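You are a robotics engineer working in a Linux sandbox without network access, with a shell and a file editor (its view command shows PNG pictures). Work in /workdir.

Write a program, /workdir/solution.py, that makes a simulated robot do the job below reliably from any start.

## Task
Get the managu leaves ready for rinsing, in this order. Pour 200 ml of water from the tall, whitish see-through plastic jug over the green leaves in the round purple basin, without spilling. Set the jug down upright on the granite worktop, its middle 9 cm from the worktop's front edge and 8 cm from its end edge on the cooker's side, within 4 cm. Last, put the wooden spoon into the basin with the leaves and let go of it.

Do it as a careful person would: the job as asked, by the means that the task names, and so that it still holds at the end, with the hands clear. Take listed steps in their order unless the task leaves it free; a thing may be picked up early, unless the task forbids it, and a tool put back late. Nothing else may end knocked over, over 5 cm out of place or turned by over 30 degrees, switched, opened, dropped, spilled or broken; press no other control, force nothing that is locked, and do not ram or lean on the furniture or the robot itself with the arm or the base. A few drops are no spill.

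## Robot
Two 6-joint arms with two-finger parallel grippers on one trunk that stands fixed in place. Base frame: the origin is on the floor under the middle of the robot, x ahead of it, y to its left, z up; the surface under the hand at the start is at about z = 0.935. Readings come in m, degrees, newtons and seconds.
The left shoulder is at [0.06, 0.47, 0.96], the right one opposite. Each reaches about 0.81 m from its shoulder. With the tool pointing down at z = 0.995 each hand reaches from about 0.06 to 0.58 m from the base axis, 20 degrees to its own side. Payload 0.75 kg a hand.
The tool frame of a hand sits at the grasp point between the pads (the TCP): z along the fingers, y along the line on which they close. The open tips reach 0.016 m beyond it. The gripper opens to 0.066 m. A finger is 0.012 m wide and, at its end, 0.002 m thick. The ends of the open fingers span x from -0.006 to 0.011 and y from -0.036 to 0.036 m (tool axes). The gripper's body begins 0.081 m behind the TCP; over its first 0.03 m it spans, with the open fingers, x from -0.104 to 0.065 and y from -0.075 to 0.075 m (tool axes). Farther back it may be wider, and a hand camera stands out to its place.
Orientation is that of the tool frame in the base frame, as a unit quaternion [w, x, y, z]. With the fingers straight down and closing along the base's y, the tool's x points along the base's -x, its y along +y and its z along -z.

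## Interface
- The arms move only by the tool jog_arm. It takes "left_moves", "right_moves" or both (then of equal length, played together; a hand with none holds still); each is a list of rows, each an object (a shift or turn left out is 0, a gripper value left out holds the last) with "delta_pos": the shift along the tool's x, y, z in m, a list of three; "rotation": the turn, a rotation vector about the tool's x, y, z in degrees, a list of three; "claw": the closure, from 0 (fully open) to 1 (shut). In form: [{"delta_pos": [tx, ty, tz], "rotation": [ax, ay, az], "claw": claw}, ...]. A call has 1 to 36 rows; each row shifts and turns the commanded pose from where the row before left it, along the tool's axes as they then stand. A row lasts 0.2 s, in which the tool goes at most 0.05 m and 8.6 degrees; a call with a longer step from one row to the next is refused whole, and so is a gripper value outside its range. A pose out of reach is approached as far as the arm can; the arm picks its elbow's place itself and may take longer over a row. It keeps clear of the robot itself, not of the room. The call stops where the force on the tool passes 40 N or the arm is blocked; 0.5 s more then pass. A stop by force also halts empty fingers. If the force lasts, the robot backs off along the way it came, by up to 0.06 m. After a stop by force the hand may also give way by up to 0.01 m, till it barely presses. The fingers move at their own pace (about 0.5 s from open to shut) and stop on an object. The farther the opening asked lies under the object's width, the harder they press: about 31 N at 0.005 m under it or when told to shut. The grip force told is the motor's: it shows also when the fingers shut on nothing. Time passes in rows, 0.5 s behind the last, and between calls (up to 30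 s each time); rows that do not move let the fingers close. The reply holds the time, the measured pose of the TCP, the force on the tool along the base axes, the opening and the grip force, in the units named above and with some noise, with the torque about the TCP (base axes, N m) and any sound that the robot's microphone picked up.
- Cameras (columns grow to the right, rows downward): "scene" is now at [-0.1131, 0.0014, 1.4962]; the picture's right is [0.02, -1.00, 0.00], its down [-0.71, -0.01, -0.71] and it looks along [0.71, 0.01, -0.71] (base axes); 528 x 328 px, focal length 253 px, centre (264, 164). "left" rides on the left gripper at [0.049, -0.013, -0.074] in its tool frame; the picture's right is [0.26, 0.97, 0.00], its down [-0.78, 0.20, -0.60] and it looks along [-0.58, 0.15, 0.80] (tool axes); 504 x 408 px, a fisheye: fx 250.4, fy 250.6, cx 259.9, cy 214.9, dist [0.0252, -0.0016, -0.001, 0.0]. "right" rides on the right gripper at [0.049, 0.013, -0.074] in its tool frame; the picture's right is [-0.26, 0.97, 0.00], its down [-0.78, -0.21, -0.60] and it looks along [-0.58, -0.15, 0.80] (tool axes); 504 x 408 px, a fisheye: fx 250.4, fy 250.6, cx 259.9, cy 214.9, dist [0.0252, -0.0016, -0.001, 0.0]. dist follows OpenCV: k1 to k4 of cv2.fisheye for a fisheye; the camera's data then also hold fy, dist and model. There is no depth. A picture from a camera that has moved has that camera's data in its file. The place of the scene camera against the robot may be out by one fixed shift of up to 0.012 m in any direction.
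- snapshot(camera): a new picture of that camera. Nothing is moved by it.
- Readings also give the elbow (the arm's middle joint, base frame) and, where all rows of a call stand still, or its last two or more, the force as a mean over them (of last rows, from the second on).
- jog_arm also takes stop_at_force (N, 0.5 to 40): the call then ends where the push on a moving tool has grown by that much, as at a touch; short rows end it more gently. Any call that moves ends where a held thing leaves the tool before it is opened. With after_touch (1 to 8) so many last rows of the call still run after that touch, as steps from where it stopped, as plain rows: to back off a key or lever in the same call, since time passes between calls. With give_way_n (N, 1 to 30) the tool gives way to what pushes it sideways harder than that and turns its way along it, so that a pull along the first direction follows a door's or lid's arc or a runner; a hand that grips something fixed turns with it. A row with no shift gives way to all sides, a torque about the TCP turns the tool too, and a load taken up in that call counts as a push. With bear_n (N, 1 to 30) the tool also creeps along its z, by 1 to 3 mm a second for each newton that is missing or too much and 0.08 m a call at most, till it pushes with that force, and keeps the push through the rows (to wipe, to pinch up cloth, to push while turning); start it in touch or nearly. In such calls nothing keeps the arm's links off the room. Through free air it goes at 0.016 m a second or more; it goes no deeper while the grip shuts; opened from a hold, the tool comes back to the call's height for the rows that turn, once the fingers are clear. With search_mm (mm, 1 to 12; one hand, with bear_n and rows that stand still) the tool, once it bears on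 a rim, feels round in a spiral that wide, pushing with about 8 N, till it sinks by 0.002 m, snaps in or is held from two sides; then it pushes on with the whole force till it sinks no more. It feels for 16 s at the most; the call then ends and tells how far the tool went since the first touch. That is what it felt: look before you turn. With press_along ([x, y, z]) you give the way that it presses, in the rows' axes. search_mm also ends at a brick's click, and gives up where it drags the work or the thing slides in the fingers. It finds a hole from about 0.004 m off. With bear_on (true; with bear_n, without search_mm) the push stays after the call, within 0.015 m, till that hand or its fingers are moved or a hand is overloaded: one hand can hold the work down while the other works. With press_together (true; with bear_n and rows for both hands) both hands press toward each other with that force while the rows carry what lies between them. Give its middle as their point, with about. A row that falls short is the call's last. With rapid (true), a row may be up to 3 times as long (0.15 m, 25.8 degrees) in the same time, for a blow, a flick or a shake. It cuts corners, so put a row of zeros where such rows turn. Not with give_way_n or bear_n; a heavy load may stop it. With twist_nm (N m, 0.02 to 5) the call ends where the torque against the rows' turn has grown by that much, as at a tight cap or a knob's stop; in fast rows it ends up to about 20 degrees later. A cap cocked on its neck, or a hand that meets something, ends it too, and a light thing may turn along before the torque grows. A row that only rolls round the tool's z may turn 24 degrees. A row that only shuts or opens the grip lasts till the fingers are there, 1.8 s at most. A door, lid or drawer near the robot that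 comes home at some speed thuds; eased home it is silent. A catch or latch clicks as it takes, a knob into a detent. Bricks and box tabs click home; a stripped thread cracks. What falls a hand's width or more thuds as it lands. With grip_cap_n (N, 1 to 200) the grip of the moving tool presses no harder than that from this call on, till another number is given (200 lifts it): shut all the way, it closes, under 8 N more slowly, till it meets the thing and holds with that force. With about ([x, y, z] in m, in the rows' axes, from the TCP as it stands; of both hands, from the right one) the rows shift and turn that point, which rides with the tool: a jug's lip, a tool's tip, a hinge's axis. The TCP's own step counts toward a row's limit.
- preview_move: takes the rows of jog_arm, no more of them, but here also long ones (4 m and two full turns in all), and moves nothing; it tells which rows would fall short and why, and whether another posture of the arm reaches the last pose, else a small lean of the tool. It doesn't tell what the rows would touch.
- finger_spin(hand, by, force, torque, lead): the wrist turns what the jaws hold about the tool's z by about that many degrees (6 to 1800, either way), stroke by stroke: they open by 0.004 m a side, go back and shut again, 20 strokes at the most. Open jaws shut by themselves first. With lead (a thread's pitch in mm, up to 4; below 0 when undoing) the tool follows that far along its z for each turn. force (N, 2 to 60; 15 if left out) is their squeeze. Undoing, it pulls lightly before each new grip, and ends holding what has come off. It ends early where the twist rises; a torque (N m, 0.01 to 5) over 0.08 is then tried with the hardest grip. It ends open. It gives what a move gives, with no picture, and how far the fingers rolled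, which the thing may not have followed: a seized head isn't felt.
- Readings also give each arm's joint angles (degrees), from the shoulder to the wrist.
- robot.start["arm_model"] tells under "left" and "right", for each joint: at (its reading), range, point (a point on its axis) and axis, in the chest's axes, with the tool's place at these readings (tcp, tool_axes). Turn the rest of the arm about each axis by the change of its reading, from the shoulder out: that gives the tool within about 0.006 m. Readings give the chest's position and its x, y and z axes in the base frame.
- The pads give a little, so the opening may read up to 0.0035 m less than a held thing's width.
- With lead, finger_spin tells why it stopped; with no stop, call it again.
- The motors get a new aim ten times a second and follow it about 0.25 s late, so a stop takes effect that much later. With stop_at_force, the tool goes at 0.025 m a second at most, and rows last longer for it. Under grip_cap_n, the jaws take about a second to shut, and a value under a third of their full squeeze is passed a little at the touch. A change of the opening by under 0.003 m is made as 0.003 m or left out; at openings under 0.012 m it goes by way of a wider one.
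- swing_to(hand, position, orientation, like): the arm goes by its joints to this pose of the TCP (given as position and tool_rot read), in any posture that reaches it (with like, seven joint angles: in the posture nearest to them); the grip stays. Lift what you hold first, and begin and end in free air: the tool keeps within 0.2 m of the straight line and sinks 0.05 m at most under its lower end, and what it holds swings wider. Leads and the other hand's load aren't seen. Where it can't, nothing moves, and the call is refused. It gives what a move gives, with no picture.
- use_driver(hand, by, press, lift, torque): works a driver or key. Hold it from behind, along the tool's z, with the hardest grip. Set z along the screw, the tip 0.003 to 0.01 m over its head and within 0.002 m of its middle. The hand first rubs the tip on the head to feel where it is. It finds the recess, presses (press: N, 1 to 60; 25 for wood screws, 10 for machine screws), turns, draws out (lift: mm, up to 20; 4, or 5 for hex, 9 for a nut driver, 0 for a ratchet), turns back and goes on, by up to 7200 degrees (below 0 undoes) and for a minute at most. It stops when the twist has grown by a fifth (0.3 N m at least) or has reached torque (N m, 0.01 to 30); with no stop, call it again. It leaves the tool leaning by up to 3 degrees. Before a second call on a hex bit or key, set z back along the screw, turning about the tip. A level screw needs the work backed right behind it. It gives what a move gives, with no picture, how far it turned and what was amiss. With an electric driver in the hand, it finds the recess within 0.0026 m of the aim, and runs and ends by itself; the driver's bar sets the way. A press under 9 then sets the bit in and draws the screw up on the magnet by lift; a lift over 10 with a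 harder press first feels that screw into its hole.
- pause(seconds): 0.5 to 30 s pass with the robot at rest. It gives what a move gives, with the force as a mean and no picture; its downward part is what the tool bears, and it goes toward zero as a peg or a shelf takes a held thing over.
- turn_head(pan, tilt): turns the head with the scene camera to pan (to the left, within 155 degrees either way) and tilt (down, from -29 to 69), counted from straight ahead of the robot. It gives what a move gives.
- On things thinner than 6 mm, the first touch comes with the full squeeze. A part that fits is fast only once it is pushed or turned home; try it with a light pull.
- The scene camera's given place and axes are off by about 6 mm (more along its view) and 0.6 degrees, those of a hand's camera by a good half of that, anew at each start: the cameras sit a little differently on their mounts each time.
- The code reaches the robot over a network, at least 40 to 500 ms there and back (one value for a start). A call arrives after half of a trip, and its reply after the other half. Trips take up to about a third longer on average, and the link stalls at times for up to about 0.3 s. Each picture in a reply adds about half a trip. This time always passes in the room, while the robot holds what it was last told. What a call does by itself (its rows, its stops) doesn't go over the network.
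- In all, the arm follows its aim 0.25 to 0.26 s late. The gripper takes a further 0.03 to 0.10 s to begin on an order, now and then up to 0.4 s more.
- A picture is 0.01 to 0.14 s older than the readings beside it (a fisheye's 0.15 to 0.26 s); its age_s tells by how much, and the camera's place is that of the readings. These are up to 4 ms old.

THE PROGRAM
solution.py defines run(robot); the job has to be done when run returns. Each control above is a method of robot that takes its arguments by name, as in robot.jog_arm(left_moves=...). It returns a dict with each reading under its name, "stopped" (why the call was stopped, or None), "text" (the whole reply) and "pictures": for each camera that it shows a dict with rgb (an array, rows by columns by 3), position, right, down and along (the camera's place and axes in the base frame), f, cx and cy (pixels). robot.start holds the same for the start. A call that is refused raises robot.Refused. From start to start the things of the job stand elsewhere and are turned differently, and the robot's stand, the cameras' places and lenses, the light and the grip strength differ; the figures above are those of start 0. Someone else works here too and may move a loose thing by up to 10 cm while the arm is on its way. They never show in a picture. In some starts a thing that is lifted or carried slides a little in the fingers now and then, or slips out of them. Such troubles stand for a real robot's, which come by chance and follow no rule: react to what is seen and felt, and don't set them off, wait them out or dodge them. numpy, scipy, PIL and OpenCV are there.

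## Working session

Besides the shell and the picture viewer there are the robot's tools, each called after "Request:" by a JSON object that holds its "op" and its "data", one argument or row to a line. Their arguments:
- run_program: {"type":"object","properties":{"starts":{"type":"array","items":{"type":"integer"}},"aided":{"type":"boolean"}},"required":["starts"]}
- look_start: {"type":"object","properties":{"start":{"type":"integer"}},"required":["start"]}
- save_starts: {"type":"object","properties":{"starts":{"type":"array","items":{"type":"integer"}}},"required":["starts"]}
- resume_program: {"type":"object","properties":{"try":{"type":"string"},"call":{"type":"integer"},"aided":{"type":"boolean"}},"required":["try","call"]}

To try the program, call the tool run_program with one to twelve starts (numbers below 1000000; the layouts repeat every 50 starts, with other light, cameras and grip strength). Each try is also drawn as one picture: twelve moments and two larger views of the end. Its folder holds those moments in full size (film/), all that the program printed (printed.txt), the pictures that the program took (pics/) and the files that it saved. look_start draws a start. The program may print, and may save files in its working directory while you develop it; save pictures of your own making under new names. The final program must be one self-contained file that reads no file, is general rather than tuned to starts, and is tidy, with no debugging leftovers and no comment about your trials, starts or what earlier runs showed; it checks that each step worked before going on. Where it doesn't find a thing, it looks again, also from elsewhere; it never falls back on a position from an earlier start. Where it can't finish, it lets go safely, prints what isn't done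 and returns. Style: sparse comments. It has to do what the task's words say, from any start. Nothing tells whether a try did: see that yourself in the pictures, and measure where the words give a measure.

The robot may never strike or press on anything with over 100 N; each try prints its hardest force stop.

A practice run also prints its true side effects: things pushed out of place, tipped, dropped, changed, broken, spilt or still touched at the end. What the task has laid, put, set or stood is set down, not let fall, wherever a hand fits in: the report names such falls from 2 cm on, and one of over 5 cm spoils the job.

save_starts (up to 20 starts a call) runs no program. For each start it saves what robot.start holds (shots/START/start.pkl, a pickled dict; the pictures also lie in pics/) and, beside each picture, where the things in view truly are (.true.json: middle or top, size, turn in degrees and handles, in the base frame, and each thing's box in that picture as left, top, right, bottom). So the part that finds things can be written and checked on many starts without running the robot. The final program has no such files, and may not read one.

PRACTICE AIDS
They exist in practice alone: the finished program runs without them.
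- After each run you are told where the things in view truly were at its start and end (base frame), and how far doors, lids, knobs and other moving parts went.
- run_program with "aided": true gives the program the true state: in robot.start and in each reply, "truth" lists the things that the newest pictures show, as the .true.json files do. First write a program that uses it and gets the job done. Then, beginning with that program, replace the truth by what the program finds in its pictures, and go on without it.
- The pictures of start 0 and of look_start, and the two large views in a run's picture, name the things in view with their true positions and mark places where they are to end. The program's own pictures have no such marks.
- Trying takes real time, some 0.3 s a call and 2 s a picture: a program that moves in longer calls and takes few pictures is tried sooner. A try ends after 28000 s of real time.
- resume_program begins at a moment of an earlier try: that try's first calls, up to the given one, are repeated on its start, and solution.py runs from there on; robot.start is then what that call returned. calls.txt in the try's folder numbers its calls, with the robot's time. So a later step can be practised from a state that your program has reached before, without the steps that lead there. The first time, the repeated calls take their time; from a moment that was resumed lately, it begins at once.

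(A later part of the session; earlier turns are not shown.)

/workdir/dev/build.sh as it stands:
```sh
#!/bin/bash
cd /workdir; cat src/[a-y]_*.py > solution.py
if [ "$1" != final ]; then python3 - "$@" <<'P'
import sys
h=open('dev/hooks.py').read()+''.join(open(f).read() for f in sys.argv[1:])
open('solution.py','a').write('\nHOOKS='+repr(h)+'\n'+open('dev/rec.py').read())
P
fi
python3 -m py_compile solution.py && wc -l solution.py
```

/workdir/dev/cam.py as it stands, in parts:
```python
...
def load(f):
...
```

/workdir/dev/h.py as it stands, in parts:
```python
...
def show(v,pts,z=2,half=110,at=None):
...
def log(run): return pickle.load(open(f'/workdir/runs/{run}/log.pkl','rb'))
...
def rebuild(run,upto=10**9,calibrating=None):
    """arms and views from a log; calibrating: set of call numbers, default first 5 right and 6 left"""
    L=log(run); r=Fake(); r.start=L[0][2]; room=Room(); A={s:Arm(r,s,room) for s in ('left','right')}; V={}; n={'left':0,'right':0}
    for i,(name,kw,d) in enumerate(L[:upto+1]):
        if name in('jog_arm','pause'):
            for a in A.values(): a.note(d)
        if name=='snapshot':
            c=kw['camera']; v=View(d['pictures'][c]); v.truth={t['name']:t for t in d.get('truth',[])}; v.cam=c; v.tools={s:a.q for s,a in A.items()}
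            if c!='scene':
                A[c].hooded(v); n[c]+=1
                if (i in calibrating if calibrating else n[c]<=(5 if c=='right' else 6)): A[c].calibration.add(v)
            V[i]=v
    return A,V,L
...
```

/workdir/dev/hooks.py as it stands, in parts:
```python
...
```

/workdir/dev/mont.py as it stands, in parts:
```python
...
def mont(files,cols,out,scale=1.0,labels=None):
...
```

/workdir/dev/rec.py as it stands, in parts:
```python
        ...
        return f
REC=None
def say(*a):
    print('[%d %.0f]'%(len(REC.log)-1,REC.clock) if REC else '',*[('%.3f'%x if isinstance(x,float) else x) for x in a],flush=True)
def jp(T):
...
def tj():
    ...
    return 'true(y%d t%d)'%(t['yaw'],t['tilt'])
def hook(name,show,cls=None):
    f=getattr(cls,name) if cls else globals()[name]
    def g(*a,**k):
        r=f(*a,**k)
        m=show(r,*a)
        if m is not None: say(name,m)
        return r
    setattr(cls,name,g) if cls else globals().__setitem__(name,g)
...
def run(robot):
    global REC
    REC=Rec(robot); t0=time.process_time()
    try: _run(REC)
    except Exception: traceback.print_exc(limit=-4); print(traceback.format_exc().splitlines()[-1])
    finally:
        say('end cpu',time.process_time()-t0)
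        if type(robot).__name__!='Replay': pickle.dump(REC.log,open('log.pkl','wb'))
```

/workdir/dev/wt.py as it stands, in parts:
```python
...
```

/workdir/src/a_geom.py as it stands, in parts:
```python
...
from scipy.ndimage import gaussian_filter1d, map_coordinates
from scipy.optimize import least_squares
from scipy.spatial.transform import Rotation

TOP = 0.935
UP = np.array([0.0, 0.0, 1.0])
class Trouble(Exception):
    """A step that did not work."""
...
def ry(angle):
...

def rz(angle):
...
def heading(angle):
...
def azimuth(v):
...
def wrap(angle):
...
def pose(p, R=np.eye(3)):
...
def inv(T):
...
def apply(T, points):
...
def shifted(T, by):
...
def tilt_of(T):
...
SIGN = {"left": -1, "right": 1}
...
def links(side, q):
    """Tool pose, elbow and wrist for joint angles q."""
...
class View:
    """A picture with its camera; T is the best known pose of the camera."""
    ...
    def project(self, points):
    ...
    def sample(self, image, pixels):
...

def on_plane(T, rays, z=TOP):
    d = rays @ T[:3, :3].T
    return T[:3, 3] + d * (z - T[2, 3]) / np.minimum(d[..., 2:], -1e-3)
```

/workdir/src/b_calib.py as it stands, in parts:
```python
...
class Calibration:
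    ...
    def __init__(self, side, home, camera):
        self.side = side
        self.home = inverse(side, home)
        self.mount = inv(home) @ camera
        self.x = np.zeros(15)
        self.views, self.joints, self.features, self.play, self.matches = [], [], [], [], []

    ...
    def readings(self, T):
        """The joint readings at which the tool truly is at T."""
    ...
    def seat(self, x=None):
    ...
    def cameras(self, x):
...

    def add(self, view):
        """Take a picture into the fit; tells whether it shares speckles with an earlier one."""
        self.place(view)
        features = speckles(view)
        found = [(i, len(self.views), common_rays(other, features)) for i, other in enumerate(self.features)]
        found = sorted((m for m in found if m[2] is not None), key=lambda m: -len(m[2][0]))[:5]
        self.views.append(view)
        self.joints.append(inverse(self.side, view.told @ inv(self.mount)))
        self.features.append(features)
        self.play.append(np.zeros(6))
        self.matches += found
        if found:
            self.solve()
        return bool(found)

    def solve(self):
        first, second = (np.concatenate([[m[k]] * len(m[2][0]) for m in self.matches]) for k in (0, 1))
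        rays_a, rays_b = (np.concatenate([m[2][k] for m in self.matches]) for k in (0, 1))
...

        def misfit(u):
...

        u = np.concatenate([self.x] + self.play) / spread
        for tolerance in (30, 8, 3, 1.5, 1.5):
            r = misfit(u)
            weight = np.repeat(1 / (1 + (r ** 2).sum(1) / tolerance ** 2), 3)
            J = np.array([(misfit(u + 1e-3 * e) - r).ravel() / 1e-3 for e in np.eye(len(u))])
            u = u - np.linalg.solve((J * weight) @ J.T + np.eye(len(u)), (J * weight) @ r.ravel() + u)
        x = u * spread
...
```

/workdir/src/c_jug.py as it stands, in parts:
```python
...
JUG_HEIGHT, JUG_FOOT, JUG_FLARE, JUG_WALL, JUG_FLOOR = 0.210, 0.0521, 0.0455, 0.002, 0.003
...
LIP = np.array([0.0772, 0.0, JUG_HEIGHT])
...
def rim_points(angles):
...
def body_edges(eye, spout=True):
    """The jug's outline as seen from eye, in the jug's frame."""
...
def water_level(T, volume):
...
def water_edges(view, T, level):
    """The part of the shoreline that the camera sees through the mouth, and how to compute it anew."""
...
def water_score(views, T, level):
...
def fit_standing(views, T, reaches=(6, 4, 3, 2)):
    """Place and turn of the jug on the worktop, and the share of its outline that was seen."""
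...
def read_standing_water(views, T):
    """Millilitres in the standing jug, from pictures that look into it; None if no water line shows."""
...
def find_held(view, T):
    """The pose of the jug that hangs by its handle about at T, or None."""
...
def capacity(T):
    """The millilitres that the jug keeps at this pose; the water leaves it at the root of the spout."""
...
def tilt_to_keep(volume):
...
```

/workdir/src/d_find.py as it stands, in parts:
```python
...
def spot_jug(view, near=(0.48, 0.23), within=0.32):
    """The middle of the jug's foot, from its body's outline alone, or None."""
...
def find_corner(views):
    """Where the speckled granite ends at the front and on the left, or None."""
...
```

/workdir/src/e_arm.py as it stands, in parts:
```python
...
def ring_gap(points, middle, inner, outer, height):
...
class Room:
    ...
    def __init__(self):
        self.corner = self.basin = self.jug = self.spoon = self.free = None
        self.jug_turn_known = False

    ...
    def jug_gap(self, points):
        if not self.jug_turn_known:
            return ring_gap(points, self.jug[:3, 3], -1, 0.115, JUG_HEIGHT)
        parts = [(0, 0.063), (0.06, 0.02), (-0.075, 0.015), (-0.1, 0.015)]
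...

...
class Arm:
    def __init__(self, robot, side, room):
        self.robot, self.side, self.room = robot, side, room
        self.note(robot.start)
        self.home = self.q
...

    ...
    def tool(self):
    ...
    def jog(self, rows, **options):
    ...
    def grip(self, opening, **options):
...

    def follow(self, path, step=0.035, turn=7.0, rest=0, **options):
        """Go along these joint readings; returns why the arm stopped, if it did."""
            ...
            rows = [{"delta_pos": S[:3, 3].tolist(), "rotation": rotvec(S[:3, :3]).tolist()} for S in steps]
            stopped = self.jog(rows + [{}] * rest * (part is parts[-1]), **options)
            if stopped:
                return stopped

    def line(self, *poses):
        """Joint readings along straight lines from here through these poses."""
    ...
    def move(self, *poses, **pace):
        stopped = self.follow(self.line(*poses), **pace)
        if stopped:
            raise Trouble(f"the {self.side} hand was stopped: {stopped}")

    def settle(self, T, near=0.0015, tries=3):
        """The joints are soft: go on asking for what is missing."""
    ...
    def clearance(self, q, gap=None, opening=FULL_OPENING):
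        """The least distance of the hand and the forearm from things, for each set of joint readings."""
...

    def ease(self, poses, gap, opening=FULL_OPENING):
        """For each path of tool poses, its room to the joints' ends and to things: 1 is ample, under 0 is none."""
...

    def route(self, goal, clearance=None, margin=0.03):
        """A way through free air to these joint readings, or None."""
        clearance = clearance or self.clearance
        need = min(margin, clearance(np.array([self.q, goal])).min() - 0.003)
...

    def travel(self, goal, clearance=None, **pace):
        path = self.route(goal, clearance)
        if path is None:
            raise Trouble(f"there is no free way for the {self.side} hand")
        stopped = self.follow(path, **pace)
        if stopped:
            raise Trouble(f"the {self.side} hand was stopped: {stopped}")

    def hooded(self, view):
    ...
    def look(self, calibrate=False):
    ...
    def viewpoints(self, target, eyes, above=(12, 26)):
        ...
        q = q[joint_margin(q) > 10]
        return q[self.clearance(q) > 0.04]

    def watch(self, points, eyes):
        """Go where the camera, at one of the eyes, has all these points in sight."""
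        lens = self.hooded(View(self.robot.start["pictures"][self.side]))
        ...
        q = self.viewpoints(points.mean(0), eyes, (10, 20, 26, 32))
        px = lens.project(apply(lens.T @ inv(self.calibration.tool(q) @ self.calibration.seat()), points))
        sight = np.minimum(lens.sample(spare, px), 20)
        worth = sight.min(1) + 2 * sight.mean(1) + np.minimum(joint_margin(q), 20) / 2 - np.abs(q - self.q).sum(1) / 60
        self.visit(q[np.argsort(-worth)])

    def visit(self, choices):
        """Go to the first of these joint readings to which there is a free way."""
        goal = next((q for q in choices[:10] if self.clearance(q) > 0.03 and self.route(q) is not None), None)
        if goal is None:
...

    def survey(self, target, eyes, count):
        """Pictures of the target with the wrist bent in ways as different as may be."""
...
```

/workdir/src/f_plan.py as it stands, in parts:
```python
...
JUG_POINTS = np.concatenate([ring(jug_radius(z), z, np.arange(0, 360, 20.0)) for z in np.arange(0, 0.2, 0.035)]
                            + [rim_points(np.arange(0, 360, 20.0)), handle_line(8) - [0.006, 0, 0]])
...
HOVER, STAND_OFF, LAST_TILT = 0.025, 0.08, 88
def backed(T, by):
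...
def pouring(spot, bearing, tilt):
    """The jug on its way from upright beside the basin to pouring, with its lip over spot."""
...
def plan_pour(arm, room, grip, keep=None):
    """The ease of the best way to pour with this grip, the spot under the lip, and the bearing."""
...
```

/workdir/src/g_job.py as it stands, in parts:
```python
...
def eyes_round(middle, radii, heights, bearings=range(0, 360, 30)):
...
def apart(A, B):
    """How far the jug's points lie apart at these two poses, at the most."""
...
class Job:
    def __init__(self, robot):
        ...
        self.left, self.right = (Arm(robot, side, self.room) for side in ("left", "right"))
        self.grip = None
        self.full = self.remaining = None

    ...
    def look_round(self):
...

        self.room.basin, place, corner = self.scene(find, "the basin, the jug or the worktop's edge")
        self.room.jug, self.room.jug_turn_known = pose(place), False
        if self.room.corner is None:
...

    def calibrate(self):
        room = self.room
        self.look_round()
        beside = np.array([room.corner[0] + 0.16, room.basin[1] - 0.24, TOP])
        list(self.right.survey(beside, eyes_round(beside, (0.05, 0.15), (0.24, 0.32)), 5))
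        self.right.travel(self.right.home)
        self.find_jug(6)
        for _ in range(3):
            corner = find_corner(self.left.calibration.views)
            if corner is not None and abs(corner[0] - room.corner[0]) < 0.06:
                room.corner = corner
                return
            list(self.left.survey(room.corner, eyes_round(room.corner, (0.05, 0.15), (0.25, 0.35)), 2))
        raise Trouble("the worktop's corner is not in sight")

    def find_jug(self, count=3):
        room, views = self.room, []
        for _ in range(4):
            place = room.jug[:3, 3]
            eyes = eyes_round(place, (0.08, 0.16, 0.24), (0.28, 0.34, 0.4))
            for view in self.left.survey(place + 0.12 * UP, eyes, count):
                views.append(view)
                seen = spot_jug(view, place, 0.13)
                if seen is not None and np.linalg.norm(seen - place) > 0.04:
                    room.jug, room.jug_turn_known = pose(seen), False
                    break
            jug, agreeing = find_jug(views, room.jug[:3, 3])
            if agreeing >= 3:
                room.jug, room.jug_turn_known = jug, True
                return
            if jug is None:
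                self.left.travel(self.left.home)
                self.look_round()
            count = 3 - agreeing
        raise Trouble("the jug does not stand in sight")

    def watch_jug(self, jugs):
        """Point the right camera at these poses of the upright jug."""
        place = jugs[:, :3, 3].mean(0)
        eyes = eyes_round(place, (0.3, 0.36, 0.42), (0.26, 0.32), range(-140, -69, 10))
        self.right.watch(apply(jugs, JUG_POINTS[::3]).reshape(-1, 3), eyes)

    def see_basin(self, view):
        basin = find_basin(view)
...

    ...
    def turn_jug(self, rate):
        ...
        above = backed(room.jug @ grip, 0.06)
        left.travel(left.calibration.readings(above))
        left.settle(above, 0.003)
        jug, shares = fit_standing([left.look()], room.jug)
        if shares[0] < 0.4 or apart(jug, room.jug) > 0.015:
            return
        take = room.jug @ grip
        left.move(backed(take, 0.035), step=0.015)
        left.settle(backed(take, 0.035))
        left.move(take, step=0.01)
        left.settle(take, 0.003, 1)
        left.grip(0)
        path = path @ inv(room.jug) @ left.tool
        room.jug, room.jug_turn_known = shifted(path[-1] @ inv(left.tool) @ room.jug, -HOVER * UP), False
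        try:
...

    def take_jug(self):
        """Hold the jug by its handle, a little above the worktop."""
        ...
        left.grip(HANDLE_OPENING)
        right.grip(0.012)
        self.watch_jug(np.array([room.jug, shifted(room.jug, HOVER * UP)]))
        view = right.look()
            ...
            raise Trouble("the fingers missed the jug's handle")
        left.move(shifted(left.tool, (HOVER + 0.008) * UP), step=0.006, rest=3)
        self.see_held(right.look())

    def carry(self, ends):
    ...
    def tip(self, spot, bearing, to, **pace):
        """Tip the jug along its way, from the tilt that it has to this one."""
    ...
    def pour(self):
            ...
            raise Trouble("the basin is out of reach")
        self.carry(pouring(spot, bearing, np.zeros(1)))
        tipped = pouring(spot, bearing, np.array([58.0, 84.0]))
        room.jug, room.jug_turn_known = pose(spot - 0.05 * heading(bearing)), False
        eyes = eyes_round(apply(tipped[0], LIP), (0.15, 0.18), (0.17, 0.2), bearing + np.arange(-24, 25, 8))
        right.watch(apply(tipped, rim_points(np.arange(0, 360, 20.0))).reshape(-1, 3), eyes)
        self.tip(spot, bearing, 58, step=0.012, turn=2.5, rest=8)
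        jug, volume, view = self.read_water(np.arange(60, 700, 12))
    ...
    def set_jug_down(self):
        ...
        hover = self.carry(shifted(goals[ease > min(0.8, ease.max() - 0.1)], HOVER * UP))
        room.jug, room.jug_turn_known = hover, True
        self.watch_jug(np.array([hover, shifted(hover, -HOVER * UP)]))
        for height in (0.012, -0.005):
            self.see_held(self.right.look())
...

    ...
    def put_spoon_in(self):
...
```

View /tmp/a.png

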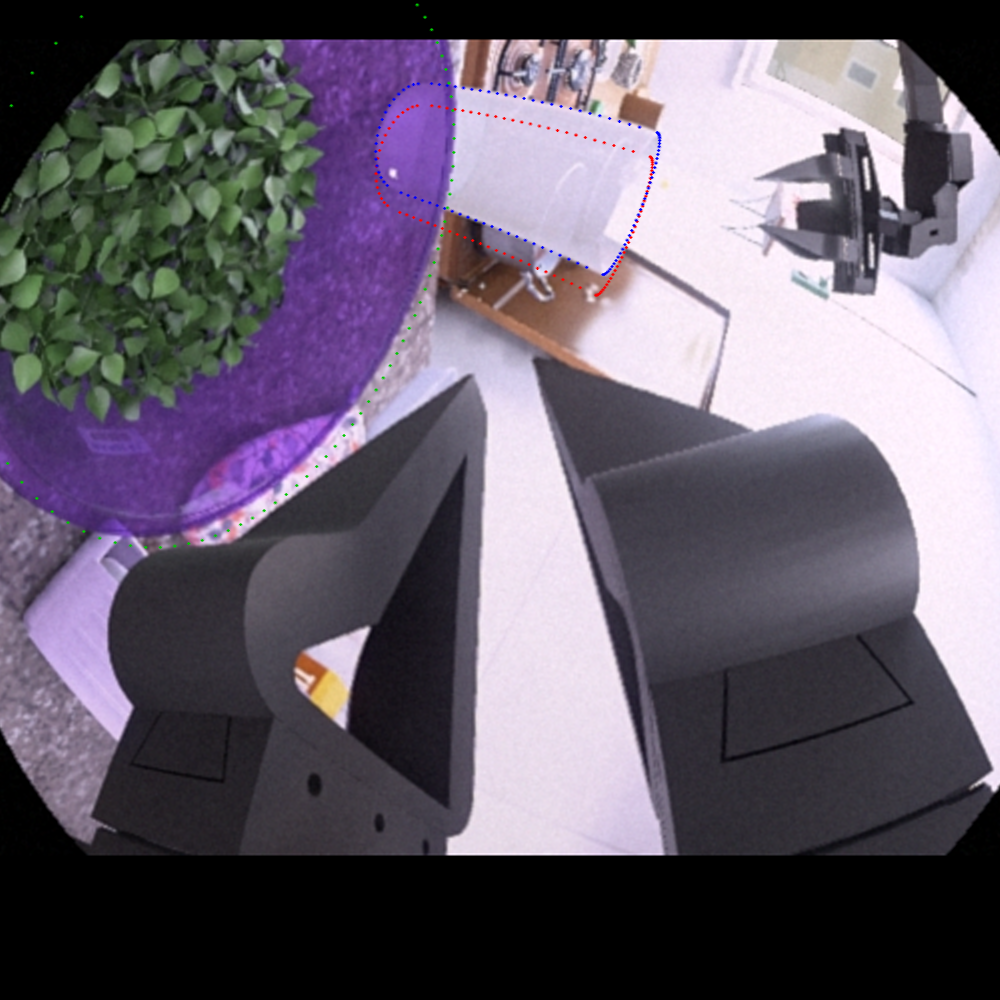

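```bash
cd /workdir; python3 - <<'E'
import re
def sub(f,a,b,n=1):
    s=open(f).read(); assert s.count(a)>=1,(f,a); open(f,'w').write(s.replace(a,b) if n==0 else s.replace(a,b,n))
f='src/b_calib.py'
sub(f,"        self.x = np.zeros(15)\n","        self.x, self.expected = np.zeros(15), np.zeros(15)\n")
sub(f,"""    def add(self, view):""","""    def align(self, seen, known):
        \"\"\"Turn and shift the whole arm, which the worktop cannot tell, so that a place is seen where it is known to be.\"\"\"
        pivot = self.tool(self.home)[:3, 3]
        turn = wrap(azimuth(known - pivot) - azimuth(seen - pivot))
        change = np.zeros(15)
        change[0], change[6:8] = SIGN[self.side] * turn, (known - pivot - rz(turn) @ (seen - pivot))[:2]
        self.x, self.expected = self.x + change, self.expected + change

    def add(self, view):""")
sub(f,"""        u = np.concatenate([self.x] + self.play) / spread
""","""        u = np.concatenate([self.x] + self.play) / spread
        prior = np.concatenate([self.expected, np.zeros(6 * len(self.views))]) / spread
""")
sub(f,"(J * weight) @ r.ravel() + u)","(J * weight) @ r.ravel() + u - prior)")
f='src/a_geom.py'
s=open(f).read(); s=s.replace("from scipy.optimize import least_squares\n",""); s=s[:s.index("\n\ndef on_plane")]; open(f,'w').write(s)
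f='src/e_arm.py'
sub(f,"""        self.robot, self.side, self.room = robot, side, room
""","""        self.robot, self.side, self.room, self.partner = robot, side, room, None
""")
sub(f,"""    def ease(self, poses, gap""","""    def spine(self, q):
        T, elbow, wrist = links(self.side, q)
        return np.concatenate([np.linspace(elbow, wrist, 4, axis=-2), np.linspace(wrist, T[..., :3, 3], 5, axis=-2)], -2)

    def elbow_room(self, q):
        \"\"\"The distance from the other arm.\"\"\"
        thick = np.array([0.05, 0.05, 0.05, 0.06, 0.06, 0.1, 0.12, 0.08, 0.04])
        ways = self.spine(q)[..., None, :] - self.partner.spine(self.partner.q)
        return (np.linalg.norm(ways, axis=-1) - thick - thick[:, None]).min((-1, -2))

    def free_air(self, q):
        return np.minimum(self.clearance(q), self.elbow_room(q))

    def ease(self, poses, gap""")
sub(f,"clearance = clearance or self.clearance","clearance = clearance or self.free_air")
sub(f,"return q[self.clearance(q) > 0.04]","return q[self.free_air(q) > 0.04]")
sub(f,"if self.clearance(q) > 0.03 and","if self.free_air(q) > 0.03 and")
sub(f,"""    def travel(self, goal, clearance=None, **pace):
        path = self.route(goal, clearance)
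        if path is None:
            raise Trouble(f"there is no free way for the {self.side} hand")
        stopped = self.follow(path, **pace)
        if stopped:
            raise Trouble(f"the {self.side} hand was stopped: {stopped}")
""","""    def travel(self, goal, clearance=None, check=None, **pace):
        \"\"\"Go through free air to these joint readings; check is called every few centimetres.\"\"\"
        path = self.route(goal, clearance)
        if path is None:
            raise Trouble(f"there is no free way for the {self.side} hand")
        length = np.cumsum(np.linalg.norm(np.diff(self.spine(path), axis=0), axis=-1).max(1))
        for part in np.split(path, np.searchsorted(length, np.arange(0.09, length[-1] - 0.03, 0.09)) + 1) if check else [path]:
            self.follow(part, **pace)
            if check:
                check()
""")
sub(f,"""        \"\"\"Go along these joint readings; returns why the arm stopped, if it did.\"\"\"""","""        \"\"\"Go along these joint readings.\"\"\"""")
sub(f,"""            stopped = self.jog(rows + [{}] * rest * (part is parts[-1]), **options)
            if stopped:
                return stopped
""","""            stopped = self.jog(rows + [{}] * rest * (part is parts[-1]))
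            if stopped:
                raise Trouble(f"the {self.side} hand was stopped: {stopped}")
""")
sub(f,"rest=0, **options):","rest=0):")
sub(f,"""        stopped = self.follow(self.line(*poses), **pace)
        if stopped:
            raise Trouble(f"the {self.side} hand was stopped: {stopped}")
""","""        self.follow(self.line(*poses), **pace)
""")
sub(f,"""    def watch(self, points, eyes):
        \"\"\"Go where the camera, at one of the eyes, has all these points in sight.\"\"\"""","""    def watch(self, points, eyes):
        \"\"\"Go where the camera, at one of the eyes and rather a high one, has all these points in sight.\"\"\"""")
sub(f,"""        px = lens.project(apply(lens.T @ inv(self.calibration.tool(q) @ self.calibration.seat()), points))
        sight = np.minimum(lens.sample(spare, px), 20)
""","""        cameras = self.calibration.tool(q) @ self.calibration.seat()
        sight = np.minimum(lens.sample(spare, lens.project(apply(lens.T @ inv(cameras), points))), 20)
""")
sub(f,"        self.visit(q[np.argsort(-worth)])","        self.visit(q[np.argsort(-worth - 60 * cameras[:, 2, 3])])")
sub(f,"            return ring_gap(points, self.jug[:3, 3], -1, 0.115, JUG_HEIGHT)","            return ring_gap(points, self.jug[:3, 3], -1, self.jug_doubt + 0.115, JUG_HEIGHT)")
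sub(f,"        if not self.jug_turn_known:","        if self.jug_doubt:")
sub(f,"        self.jug_turn_known = False","        self.jug_doubt = 0.0")
f='src/g_job.py'
s=open(f).read()
a=s.index("    def calibrate(self):"); b=s.index("    def see_basin(self, view):")
s=s[:a]+'''    def calibrate(self):
        room = self.room
        self.look_round()
        beside = np.array([room.corner[0] + 0.16, room.basin[1] - 0.24, TOP])
        list(self.right.survey(beside, eyes_round(beside, (0.05, 0.15), (0.24, 0.32)), 5))
        self.find_jug(6)
        for _ in range(3):
            corner = find_corner(self.left.calibration.views)
            if corner is not None and abs(corner[0] - room.corner[0]) < 0.06:
                room.corner = corner
                return
            list(self.left.survey(room.corner, eyes_round(room.corner, (0.05, 0.15), (0.32, 0.38)), 2))
        raise Trouble("the worktop's corner is not in sight")

    def find_jug(self, count=3):
        """The left camera measures the standing jug, and the right one is set to watch it."""
        left, right, room, views = self.left, self.right, self.room, []
        watched = None
        for _ in range(5):
            place = room.jug[:3, 3]
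            room.jug_doubt = 0.08
            if watched is None or np.linalg.norm(watched - place) > 0.04:
                self.watch_jug(room.jug)
                watched = place
            views += left.survey(place + 0.12 * UP, eyes_round(place, (0.08, 0.16, 0.24), (0.32, 0.37, 0.42)), count)
            jug, agreeing = find_jug(views, place)
            count = max(3 - agreeing, 1)
            if jug is None:
                left.travel(left.home)
                self.look_round()
                continue
            room.jug = jug
            seen = self.see_standing(0.07) if agreeing >= 3 else None
            if seen is not None:
                right.calibration.align(seen[:3, 3], jug[:3, 3])
                room.jug_doubt = 0.0
                return
        raise Trouble("the jug does not stand in sight")

    def watch_jug(self, jug):
        """Point the right camera at the upright jug."""
        self.right.grip(0.012)
        eyes = eyes_round(jug[:3, 3], (0.32, 0.38, 0.44), (0.28, 0.34, 0.4), range(-140, -69, 10))
        self.right.watch(apply(jug, JUG_POINTS[::3] * [1.3, 1.3, 1.15]), eyes)

    def see_standing(self, within):
        """The standing jug as the right camera sees it, or None if it is not within that distance of its known place."""
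        view = self.right.look()
        place = spot_jug(view, self.room.jug[:3, 3], within)
        if place is not None:
            jug, shares = fit_standing([view], pose(place, self.room.jug[:3, :3]))
            return jug if shares[0] > 0.35 else None

    def check_jug(self):
        jug = self.see_standing(0.015)
        if jug is None or np.linalg.norm((jug - self.room.jug)[:3, 3]) > 0.007:
            raise Trouble("the jug is not where it was")

'''+s[b:]
a=s.index("        right.grip(0.012)\n        self.watch_jug(np.array([room.jug"); b=s.index("        left.move(take, step=0.01)\n        left.settle(take, 0.002, 2)")
s=s[:a]+'''        self.see_basin(right.look())
        left.travel(left.calibration.readings(backed(take, STAND_OFF)), check=self.check_jug)
        left.settle(backed(take, STAND_OFF), 0.003)
        left.move(backed(take, 0.04), step=0.012)
        left.settle(backed(take, 0.04))
        self.check_jug()
'''+s[b:]
s=s.replace("self.room.jug, self.room.jug_turn_known = pose(place), False","self.room.jug, self.room.jug_doubt = pose(place), 0.08")
s=s.replace("room.jug, room.jug_turn_known = shifted(path[-1] @ inv(left.tool) @ room.jug, -HOVER * UP), False","room.jug, room.jug_doubt = shifted(path[-1] @ inv(left.tool) @ room.jug, -HOVER * UP), 0.01")
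s=s.replace('''        self.carry(pouring(spot, bearing, np.zeros(1)))
        tipped = pouring(spot, bearing, np.array([58.0, 84.0]))
        room.jug, room.jug_turn_known = pose(spot - 0.05 * heading(bearing)), False
''','''        tipped = pouring(spot, bearing, np.array([58.0, 84.0]))
''')
s=s.replace('''        self.tip(spot, bearing, 58, step''','''        self.carry(pouring(spot, bearing, np.zeros(1)))
        self.tip(spot, bearing, 58, step''')
s=s.replace('''        room.jug, room.jug_turn_known = hover, True
        self.watch_jug(np.array([hover, shifted(hover, -HOVER * UP)]))
''','''        room.jug, room.jug_doubt = hover, 0.0
        self.watch_jug(shifted(hover, -HOVER * UP))
''')
s=s.replace('''        self.grip = None
        self.full =''','''        self.left.partner, self.right.partner = self.right, self.left
        self.grip = None
        self.full =''')
s=s.replace('''        left.travel(left.calibration.readings(above))
        left.settle(above, 0.003)
        jug, shares = fit_standing([left.look()], room.jug)
        if shares[0] < 0.4 or apart(jug, room.jug) > 0.015:
            return
''','''        left.travel(left.calibration.readings(above), check=self.check_jug)
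        left.settle(above, 0.003)
''')
s=s.replace('''        left.settle(backed(take, 0.035))
''','''        left.settle(backed(take, 0.035))
        self.check_jug()
''')
open(f,'w').write(s)
E
grep -n "jug_turn_known" src/*.py dev/feas.py; sed -i "s/A={s:Arm(r,s,room) for s in ('left','right')};/A={s:Arm(r,s,room) for s in ('left','right')}; A['left'].partner=A['right']; A['right'].partner=A['left'];/" dev/h.py; cat >> dev/hooks.py <<'E'
hook('align',lambda r,c,*a:f'{c.expected[[0,6,7]]}',Calibration)
E
dev/build.sh
```

```text
dev/feas.py:9:    room.corner=np.array([*corner(s),TOP]); room.basin=np.array([*T['purple basin']['centre'][:2],TOP]); room.jug=standing(truejug(s)); room.jug_turn_known=True
1573 solution.py
```

Request:
{"op": "run_program", "data": {
  "starts": [0],
  "aided": true
}}

```text
start 0: the program ran to its end; ended at 92 s after 49 calls; force stops 0; side effects: jug tipped; jug is still touched; picture: runs/013_start0/film.png
truly, at the start (base frame, m): plastic jug middle [0.469, 0.314, 1.041], turned -86.0 degrees; purple basin middle [0.44, 0.039, 0.993], turned 88.0 degrees; granite worktop top [0.61, -0.18, 0.935], turned -180.0 degrees; wooden spoon middle [0.45, -0.25, 0.943], turned 180.0 degrees; sponge middle [0.36, -0.52, 0.951]; enamel mug middle [0.4, -0.4, 0.975], turned -140.0 degrees; cereal bowl middle [0.41, -0.66, 0.969], turned -180.0 degrees; enamel mug middle [0.53, -0.38, 0.975], turned -60.0 degrees; kettle switch middle [0.583, -0.647, 0.973], turned to 0.0 degrees (shut 0.0, open 14.0); kettle lid middle [0.681, -0.595, 1.15], turned to -0.0 degrees (shut 0.0, open 82.0); kettle middle [0.68, -0.623, 1.049], turned -90.0 degrees
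truly, at the end (base frame, m): plastic jug middle [0.412, 0.234, 1.164], turned -89.0 degrees; purple basin middle [0.44, 0.039, 0.993], turned 88.0 degrees; granite worktop top [0.61, -0.18, 0.935], turned -180.0 degrees; wooden spoon middle [0.45, -0.25, 0.943], turned 180.0 degrees; small plastic cup middle [0.646, -0.11, 0.986], turned 180.0 degrees
truly, parts that move: kettle switch turns from 0 (shut) to 14 (open) degrees: 0 at the start, 0 to 0 on the way, 0 at the end; kettle lid turns from 0 (shut) to 82 (open) degrees: -0 at the start, -0 to -0 on the way, -0 at the end; top counter drawer slides from 0 (shut) to 400 (open) mm: 0 at the start, 0 to 0 on the way, 0 at the end
[1 0] find_basin [0.426 0.044 0.935] true [0.44, 0.039, 0.993]
[1 0] find_corner [0.276 0.402 0.935]
[25 51] fit_standing (0.4721 0.2964 0.9373 y-85.2 t0.3) [0.62 0.83 0.9  0.96 0.86 0.65]
[25 51] find_jug (0.4721 0.2964 0.9373 y-85.2 t0.3) n6 true(0.470 0.297 0.935 y-86 t0)
[26 51] fit_standing (0.4469 0.2936 0.9371 y-66.0 t0.0) [0.81]
[26 51] align [-1.767  0.002  0.008]
[26 51] find_corner [0.296 0.388 0.935]
[26 51] calibrate L [ 0.004  0.093  0.058 -1.913 -2.869 -6.259 -0.     0.     0.002  0.002  0.001  0.001  0.939 -0.166  0.05 ] R [-1.767 -0.055  0.135  4.919 -0.175  3.378  0.002  0.008  0.    -0.001  0.001 -0.001  0.055  0.078  0.028]
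[28 56] find_basin [0.439 0.039 0.935] true [0.44, 0.039, 0.993]
[30 59] fit_standing (0.4723 0.2972 0.9366 y-72.9 t0.0) [0.79]
[32 62] fit_standing (0.4719 0.2966 0.9369 y-72.8 t0.1) [0.8]
[34 64] fit_standing (0.4718 0.2963 0.9371 y-73.1 t0.0) [0.79]
[38 68] fit_standing (0.4718 0.2961 0.9372 y-72.8 t0.0) [0.82]
[41 72] grip left 0.0122
[43 75] find_held (0.4709 0.3100 0.9414 y-82.3 t5.1) expected (0.4699 0.3054 0.9427 y-85.0 t4.0) true(0.472 0.302 0.931 y-86 t5)
[44 80] plan_carry 1.00 (0.4140 0.2753 0.9600 y-84.0 t0.0)
[47 90] read_tilted_water V nan cap nan (nan nan nan ynan tnan) [0. 0.] [nan nan] true(y-89 t54)
[48 90] read_tilted_water V nan cap nan (nan nan nan ynan tnan) [0. 0.] [nan nan] true(y-89 t54)
[49 90] read_tilted_water V nan cap nan (nan nan nan ynan tnan) [0. 0.] [nan nan] true(y-89 t54)
Traceback (most recent call last):
  File "solution.py", line 1521, in run
    job.pour()
    ~~~~~~~~^^
  File "solution.py", line 1559, in g
    r=f(*a,**k)
  File "solution.py", line 1406, in pour
    jug, volume, view = self.read_water(np.arange(60, 700, 12))
                        ~~~~~~~~~~~~~~~^^^^^^^^^^^^^^^^^^^^^^^^
  File "solution.py", line 1394, in read_water
    raise Trouble("the water in the jug cannot be seen")
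<run_path>.Trouble: the water in the jug cannot be seen
<run_path>.Trouble: the water in the jug cannot be seen
[49 90] end cpu 14.748
```

```bash
cd /workdir; sed -i 's/room.jug_turn_known=True/room.jug_doubt=0/' dev/feas.py; cat >> dev/rec.py <<'E'
E
python3 - <<'E'
import re
s=open('/workdir/dev/rec.py').read()
s=s.replace("pickle.dump(REC.log,open('log.pkl','wb'))","pickle.dump(REC.log,open('log.pkl','wb')); pickle.dump(NOTES,open('notes.pkl','wb'))")
s=s.replace("REC=None\n","REC=None\nNOTES=[]\n")
s=s.replace("        r=f(*a,**k)\n","        r=f(*a,**k)\n        keep(name,r,a)\n")
s=s.replace("def hook(","""def plain(x):
    if isinstance(x,View): return ('view',x.index if hasattr(x,'index') else None,x.T.copy(),x.seen)
    if isinstance(x,(list,tuple)): return [plain(y) for y in x]
    return x if isinstance(x,(np.ndarray,float,int,str,np.number)) else None
def keep(name,r,a): NOTES.append((len(REC.log)-1,name,plain(r),plain(a)))
_vi=View.__init__
def _vinit(s,d):
    _vi(s,d); s.index=len(REC.log)-1
View.__init__=_vinit
def hook(""")
open('/workdir/dev/rec.py','w').write(s)
E
cat >> dev/h.py <<'E'
def notes(run):
    """the hooked calls of a run: (call number, name, result, arguments), with the views made again"""
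    L=log(run); N=pickle.load(open(f'/workdir/runs/{run}/notes.pkl','rb')); cache={}
    def back(x):
        if isinstance(x,tuple) and x[0]=='view':
            name,kw,d=L[x[1]]; v=View(d['pictures'][kw['camera']]); v.T=x[2]; v.seen=x[3]; v.index=x[1]; v.truth={t['name']:t for t in d.get('truth',[])}; return v
        return [back(y) for y in x] if isinstance(x,list) else x
    return [(i,n,back(r),back(a)) for i,n,r,a in N]
E
cat > dev/t.py <<'E'
exec(open('/workdir/dev/h.py').read())
A,V,L=rebuild('013_start0')
mont([V[i].rgb[...,::-1] for i in (26,43,47)],3,'/tmp/a.png',1.2)
print(V[47].truth['plastic jug'], V[47].eye)
E
python3 dev/t.py
```

```text
{'name': 'plastic jug', 'centre': [0.412, 0.234, 1.164], 'size': [0.192, 0.124, 0.212], 'yaw': -89.0, 'tilt': 54, 'foot_top_z': [1.022, 1.306]} [ 0.3593 -0.0915  1.3425]
```

View /tmp/a.png

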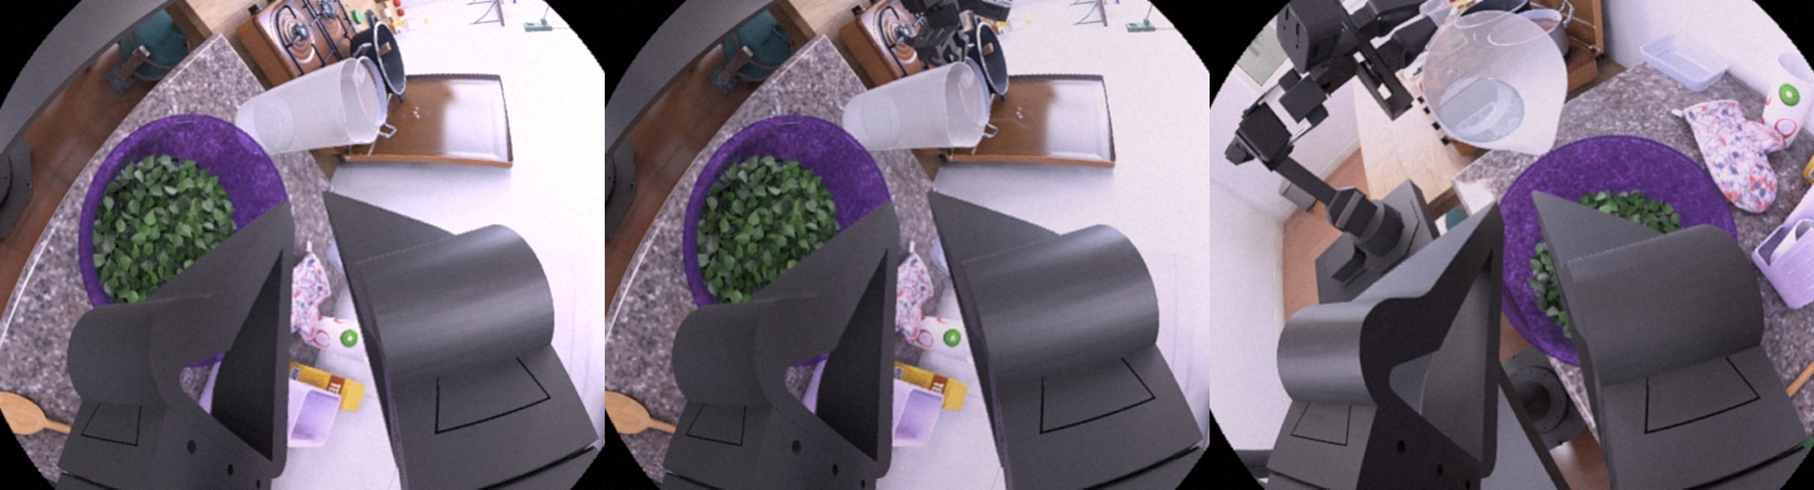

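```bash
cd /workdir; cat > dev/t.py <<'E'
exec(open('/workdir/dev/h.py').read())
A,V,L=rebuild('013_start0')
c=A['right'].calibration
c.align(np.array([0.4469,0.2936,TOP]),np.array([0.4721,0.2964,TOP]))
v=c.place(V[47])
t=v.truth['plastic jug']
T=pose([0.412,0.234,1.164],rz(-89)@ry(54))@pose([.0166,0,-.106])
T2=find_held(v,T); print(T2, T, tilt_of(T2))
vols=np.arange(60,700,12)
lv=[water_level(T2,x) for x in vols]
sc=[water_score([v],T2,h) for h in lv]
print(np.round(sc,1))
h=lv[int(np.nanargmax(sc))]
cv2.imwrite('/tmp/a.png',show(v,[apply(T2,body_edges(apply(inv(T2),v.eye)).points),water_edges(v,T2,h)[0].points],z=4,half=100))
E
python3 dev/t.py
```

```text
[[ 0.0301  0.9989  0.0357  0.4122]
 [-0.6659  0.0467 -0.7446  0.2909]
 [-0.7454 -0.0013  0.6666  1.0769]
 [ 0.      0.      0.      1.    ]] [[ 0.0103  0.9998  0.0141  0.4107]
 [-0.5877  0.0175 -0.8089  0.31  ]
 [-0.809   0.      0.5878  1.0883]
 [ 0.      0.      0.      1.    ]] 48.19412393639567
[ nan  nan  nan  3.4  4.4  4.7  3.6  2.   0.2 -0.4  1.7  4.1  5.3  4.9  5.   5.4  6.1  6.6  7.4  8.5  9.   9.1  9.7  9.5  8.9  8.2  7.7  8.   7.7  6.3  4.3  2.4  1.8
  2.8  5.2  6.9 10.1 11.4 12.6 13.7 14.7 16.9 18.1 19.  19.9 21.3 23.  23.  23.1 23.2 23.1 23.4 22.5 21.3]
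```

View /tmp/a.png

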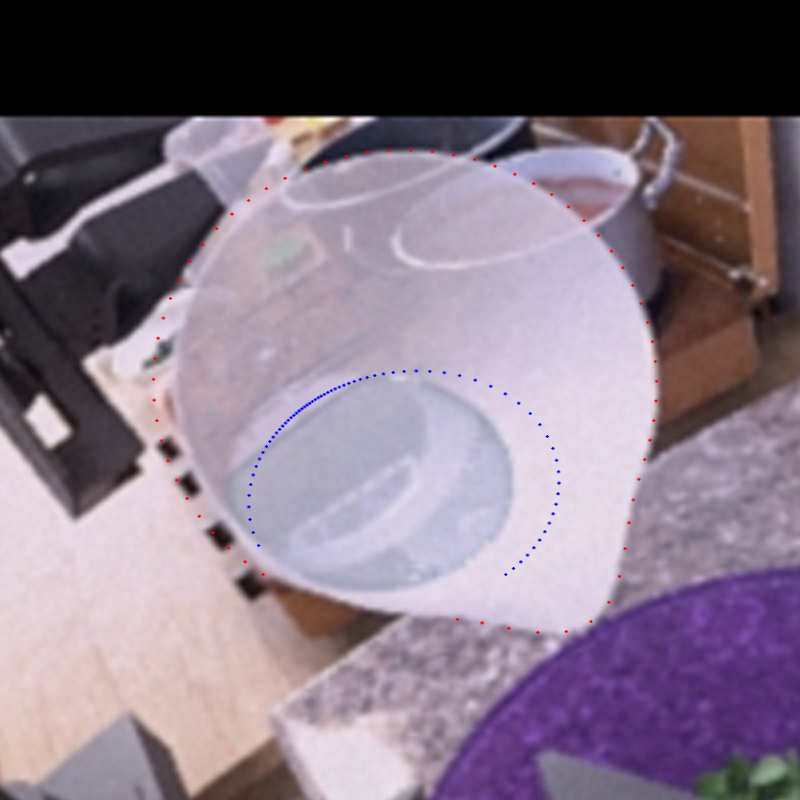

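```bash
cd /workdir; cat > dev/t.py <<'E'
exec(open('/workdir/dev/h.py').read())
A,V,L=rebuild('013_start0')
ims=[]
for i in (5,47):
    v=V[i]; a=v.rgb[...,::-1].copy(); a[v.seen==0]=a[v.seen==0]//2+np.array([0,0,90],np.uint8); ims.append(a)
mont(ims,2,'/tmp/a.png',1.0)
E
python3 dev/t.py
```

```text
(no output)
```

View /tmp/a.png

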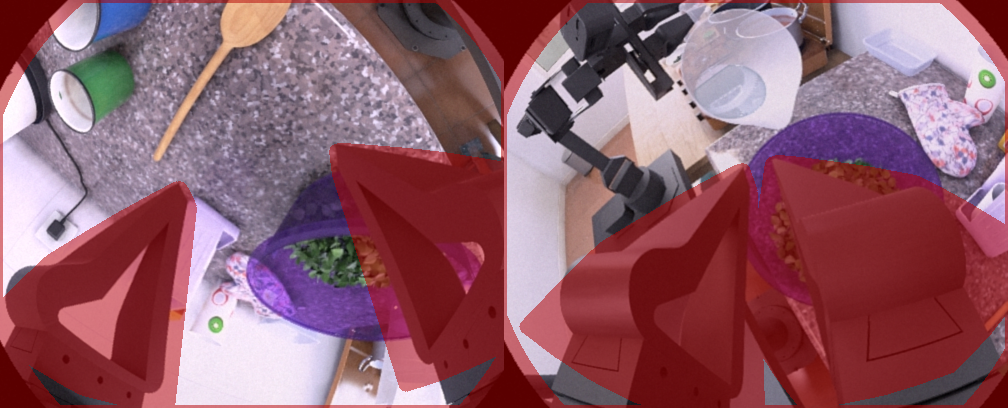

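```bash
cd /workdir; python3 - <<'E'
def sub(f,a,b):
    s=open(f).read(); assert a in s,(f,a); open(f,'w').write(s.replace(a,b,1))
f='src/g_job.py'
sub(f,"        self.right.grip(0.012)\n","")
sub(f,"""        left.move(shifted(left.tool, (HOVER + 0.008) * UP), step=0.006, rest=3)
""","""        left.move(shifted(left.tool, (HOVER + 0.015) * UP), step=0.006, rest=3)
""")
E
cat > dev/x_collect.py <<'E'
def true_jug():
    t=REC.truth['plastic jug']; return pose(t['centre'],rz(t['yaw'])@ry(t['tilt']))@pose([.0166,0,-.106])
STAND=[]
_fj=find_jug
def find_jug(views,near):
    r=_fj(views,near)
    if r[0] is not None:
        STAND.append(read_standing_water(views,r[0])); say('standing water',STAND[-1])
    return r
def mark(view,tool,tag): return None
hook('mark',lambda r,*a:None)
def pour(self):
    left, right, room = self.left, self.right, self.room
    ease, spot, bearing = plan_pour(left, room, self.grip)
    tipped = pouring(spot, bearing, np.array([60.0, 84.0]))
    eyes = eyes_round(apply(tipped[0], LIP), (0.14, 0.17), (0.16, 0.19), bearing + np.arange(-16, 17, 8))
    right.watch(apply(tipped, rim_points(np.arange(0, 360, 20.0))).reshape(-1, 3), eyes)
    self.see_basin(right.look())
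    def look(tag):
        v=right.look(); mark(v,left.tool,tag); return true_jug()
    mark(None,self.grip,'grip')
    self.carry(pouring(spot, bearing, np.zeros(1)))
    V=STAND[-1] or 330
    onset=tilt_to_keep(V-20); end=tilt_to_keep(V-220); out=[]
    for t in (0,20,40,52,60,onset-6,onset-3):
        if t: self.tip(spot,bearing,t,step=0.012,turn=2.5,rest=8)
        j=look('before'); self.grip=inv(j)@left.tool; out.append(tilt_of(j))
    for k in range(16):
        hinge = pose(apply(j, LIP), rz(bearing))
        left.move(hinge @ pose(np.zeros(3), ry(1.3)) @ inv(hinge) @ left.tool, turn=0.4, rest=6)
        look('flowing'); REC.pause(seconds=2.5)
        j=look('pouring'); out.append(tilt_of(j))
        if tilt_of(j)>=end-.5: break
    self.grip=inv(j)@left.tool
    for t in (end-3,end-7,onset-3,60,40,0):
        self.tip(spot,bearing,t,step=0.012,turn=2.5,rest=8)
        j=look('after'); self.grip=inv(j)@left.tool; out.append(tilt_of(j))
    say('tilts',np.round(out).astype(int), 'onset',onset,'end',end)
    room.jug=None
Job.pour=pour
def _r(robot):
    job = Job(robot)
    job.calibrate()
    job.take_jug()
    job.pour()
    job.set_jug_down()
    job.find_jug()
    job.left.travel(job.left.home)
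    job.right.travel(job.right.home)
    job.put_spoon_in()
run=_r
E
cat > dev/hooks.py <<'E'
QUIET=lambda r,*a:None
hook('find_jug',lambda r,*a:f'{jp(r[0])} n{r[1]} {tj()}')
hook('find_corner',lambda r,v:f'{r}' if len(v)>1 else None)
hook('find_basin',lambda r,*a:f"err {None if r is None else (r-REC.truth['purple basin']['centre'])[:2]}" if 'purple basin' in REC.truth else None)
hook('find_spoon',lambda r,*a:f"{jp(r)} true {[REC.truth.get('wooden spoon',{}).get(k) for k in ('centre','yaw')]}")
hook('fit_standing',QUIET)
hook('find_held',lambda r,v,T:f'{jp(r)} expected {jp(T)} {tj()}' if r is None or r[2,2]>.8 else None)
hook('read_tilted_water',lambda r,*a:f'V {r[1]:.1f} cap {capacity(r[0]):.1f} {jp(r[0])} {np.round(r[2],2)} {r[3][6:8]} {tj()}')
hook('plan_turn',lambda r,*a:f'{r[0]:.2f} {jp(r[2][-1]) if r[0] else None}')
hook('plan_carry',lambda r,*a:f'{r[0]:.2f} {jp(r[1][-1])}' if r[0]<.5 else None)
hook('plan_spoon',lambda r,*a:f'{r[0]:.2f} {None if r[1] is None else r[1][:3,2:].T.ravel()} {jp(r[2])}')
hook('spoon_offset',lambda r,*a:f'{r}')
hook('calibrate',lambda r,j:f'L {j.left.calibration.x[:6].round(1)} R {j.right.calibration.x[:6].round(1)}',Job)
hook('grip',lambda r,a,o:f'{a.side} {a.opening}' if o==0 else None,Arm)
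hook('pour',lambda r,j:f'full {j.full} remaining {j.remaining}',Job)
E
dev/build.sh dev/x_collect.py
```

```text
1583 solution.py
```

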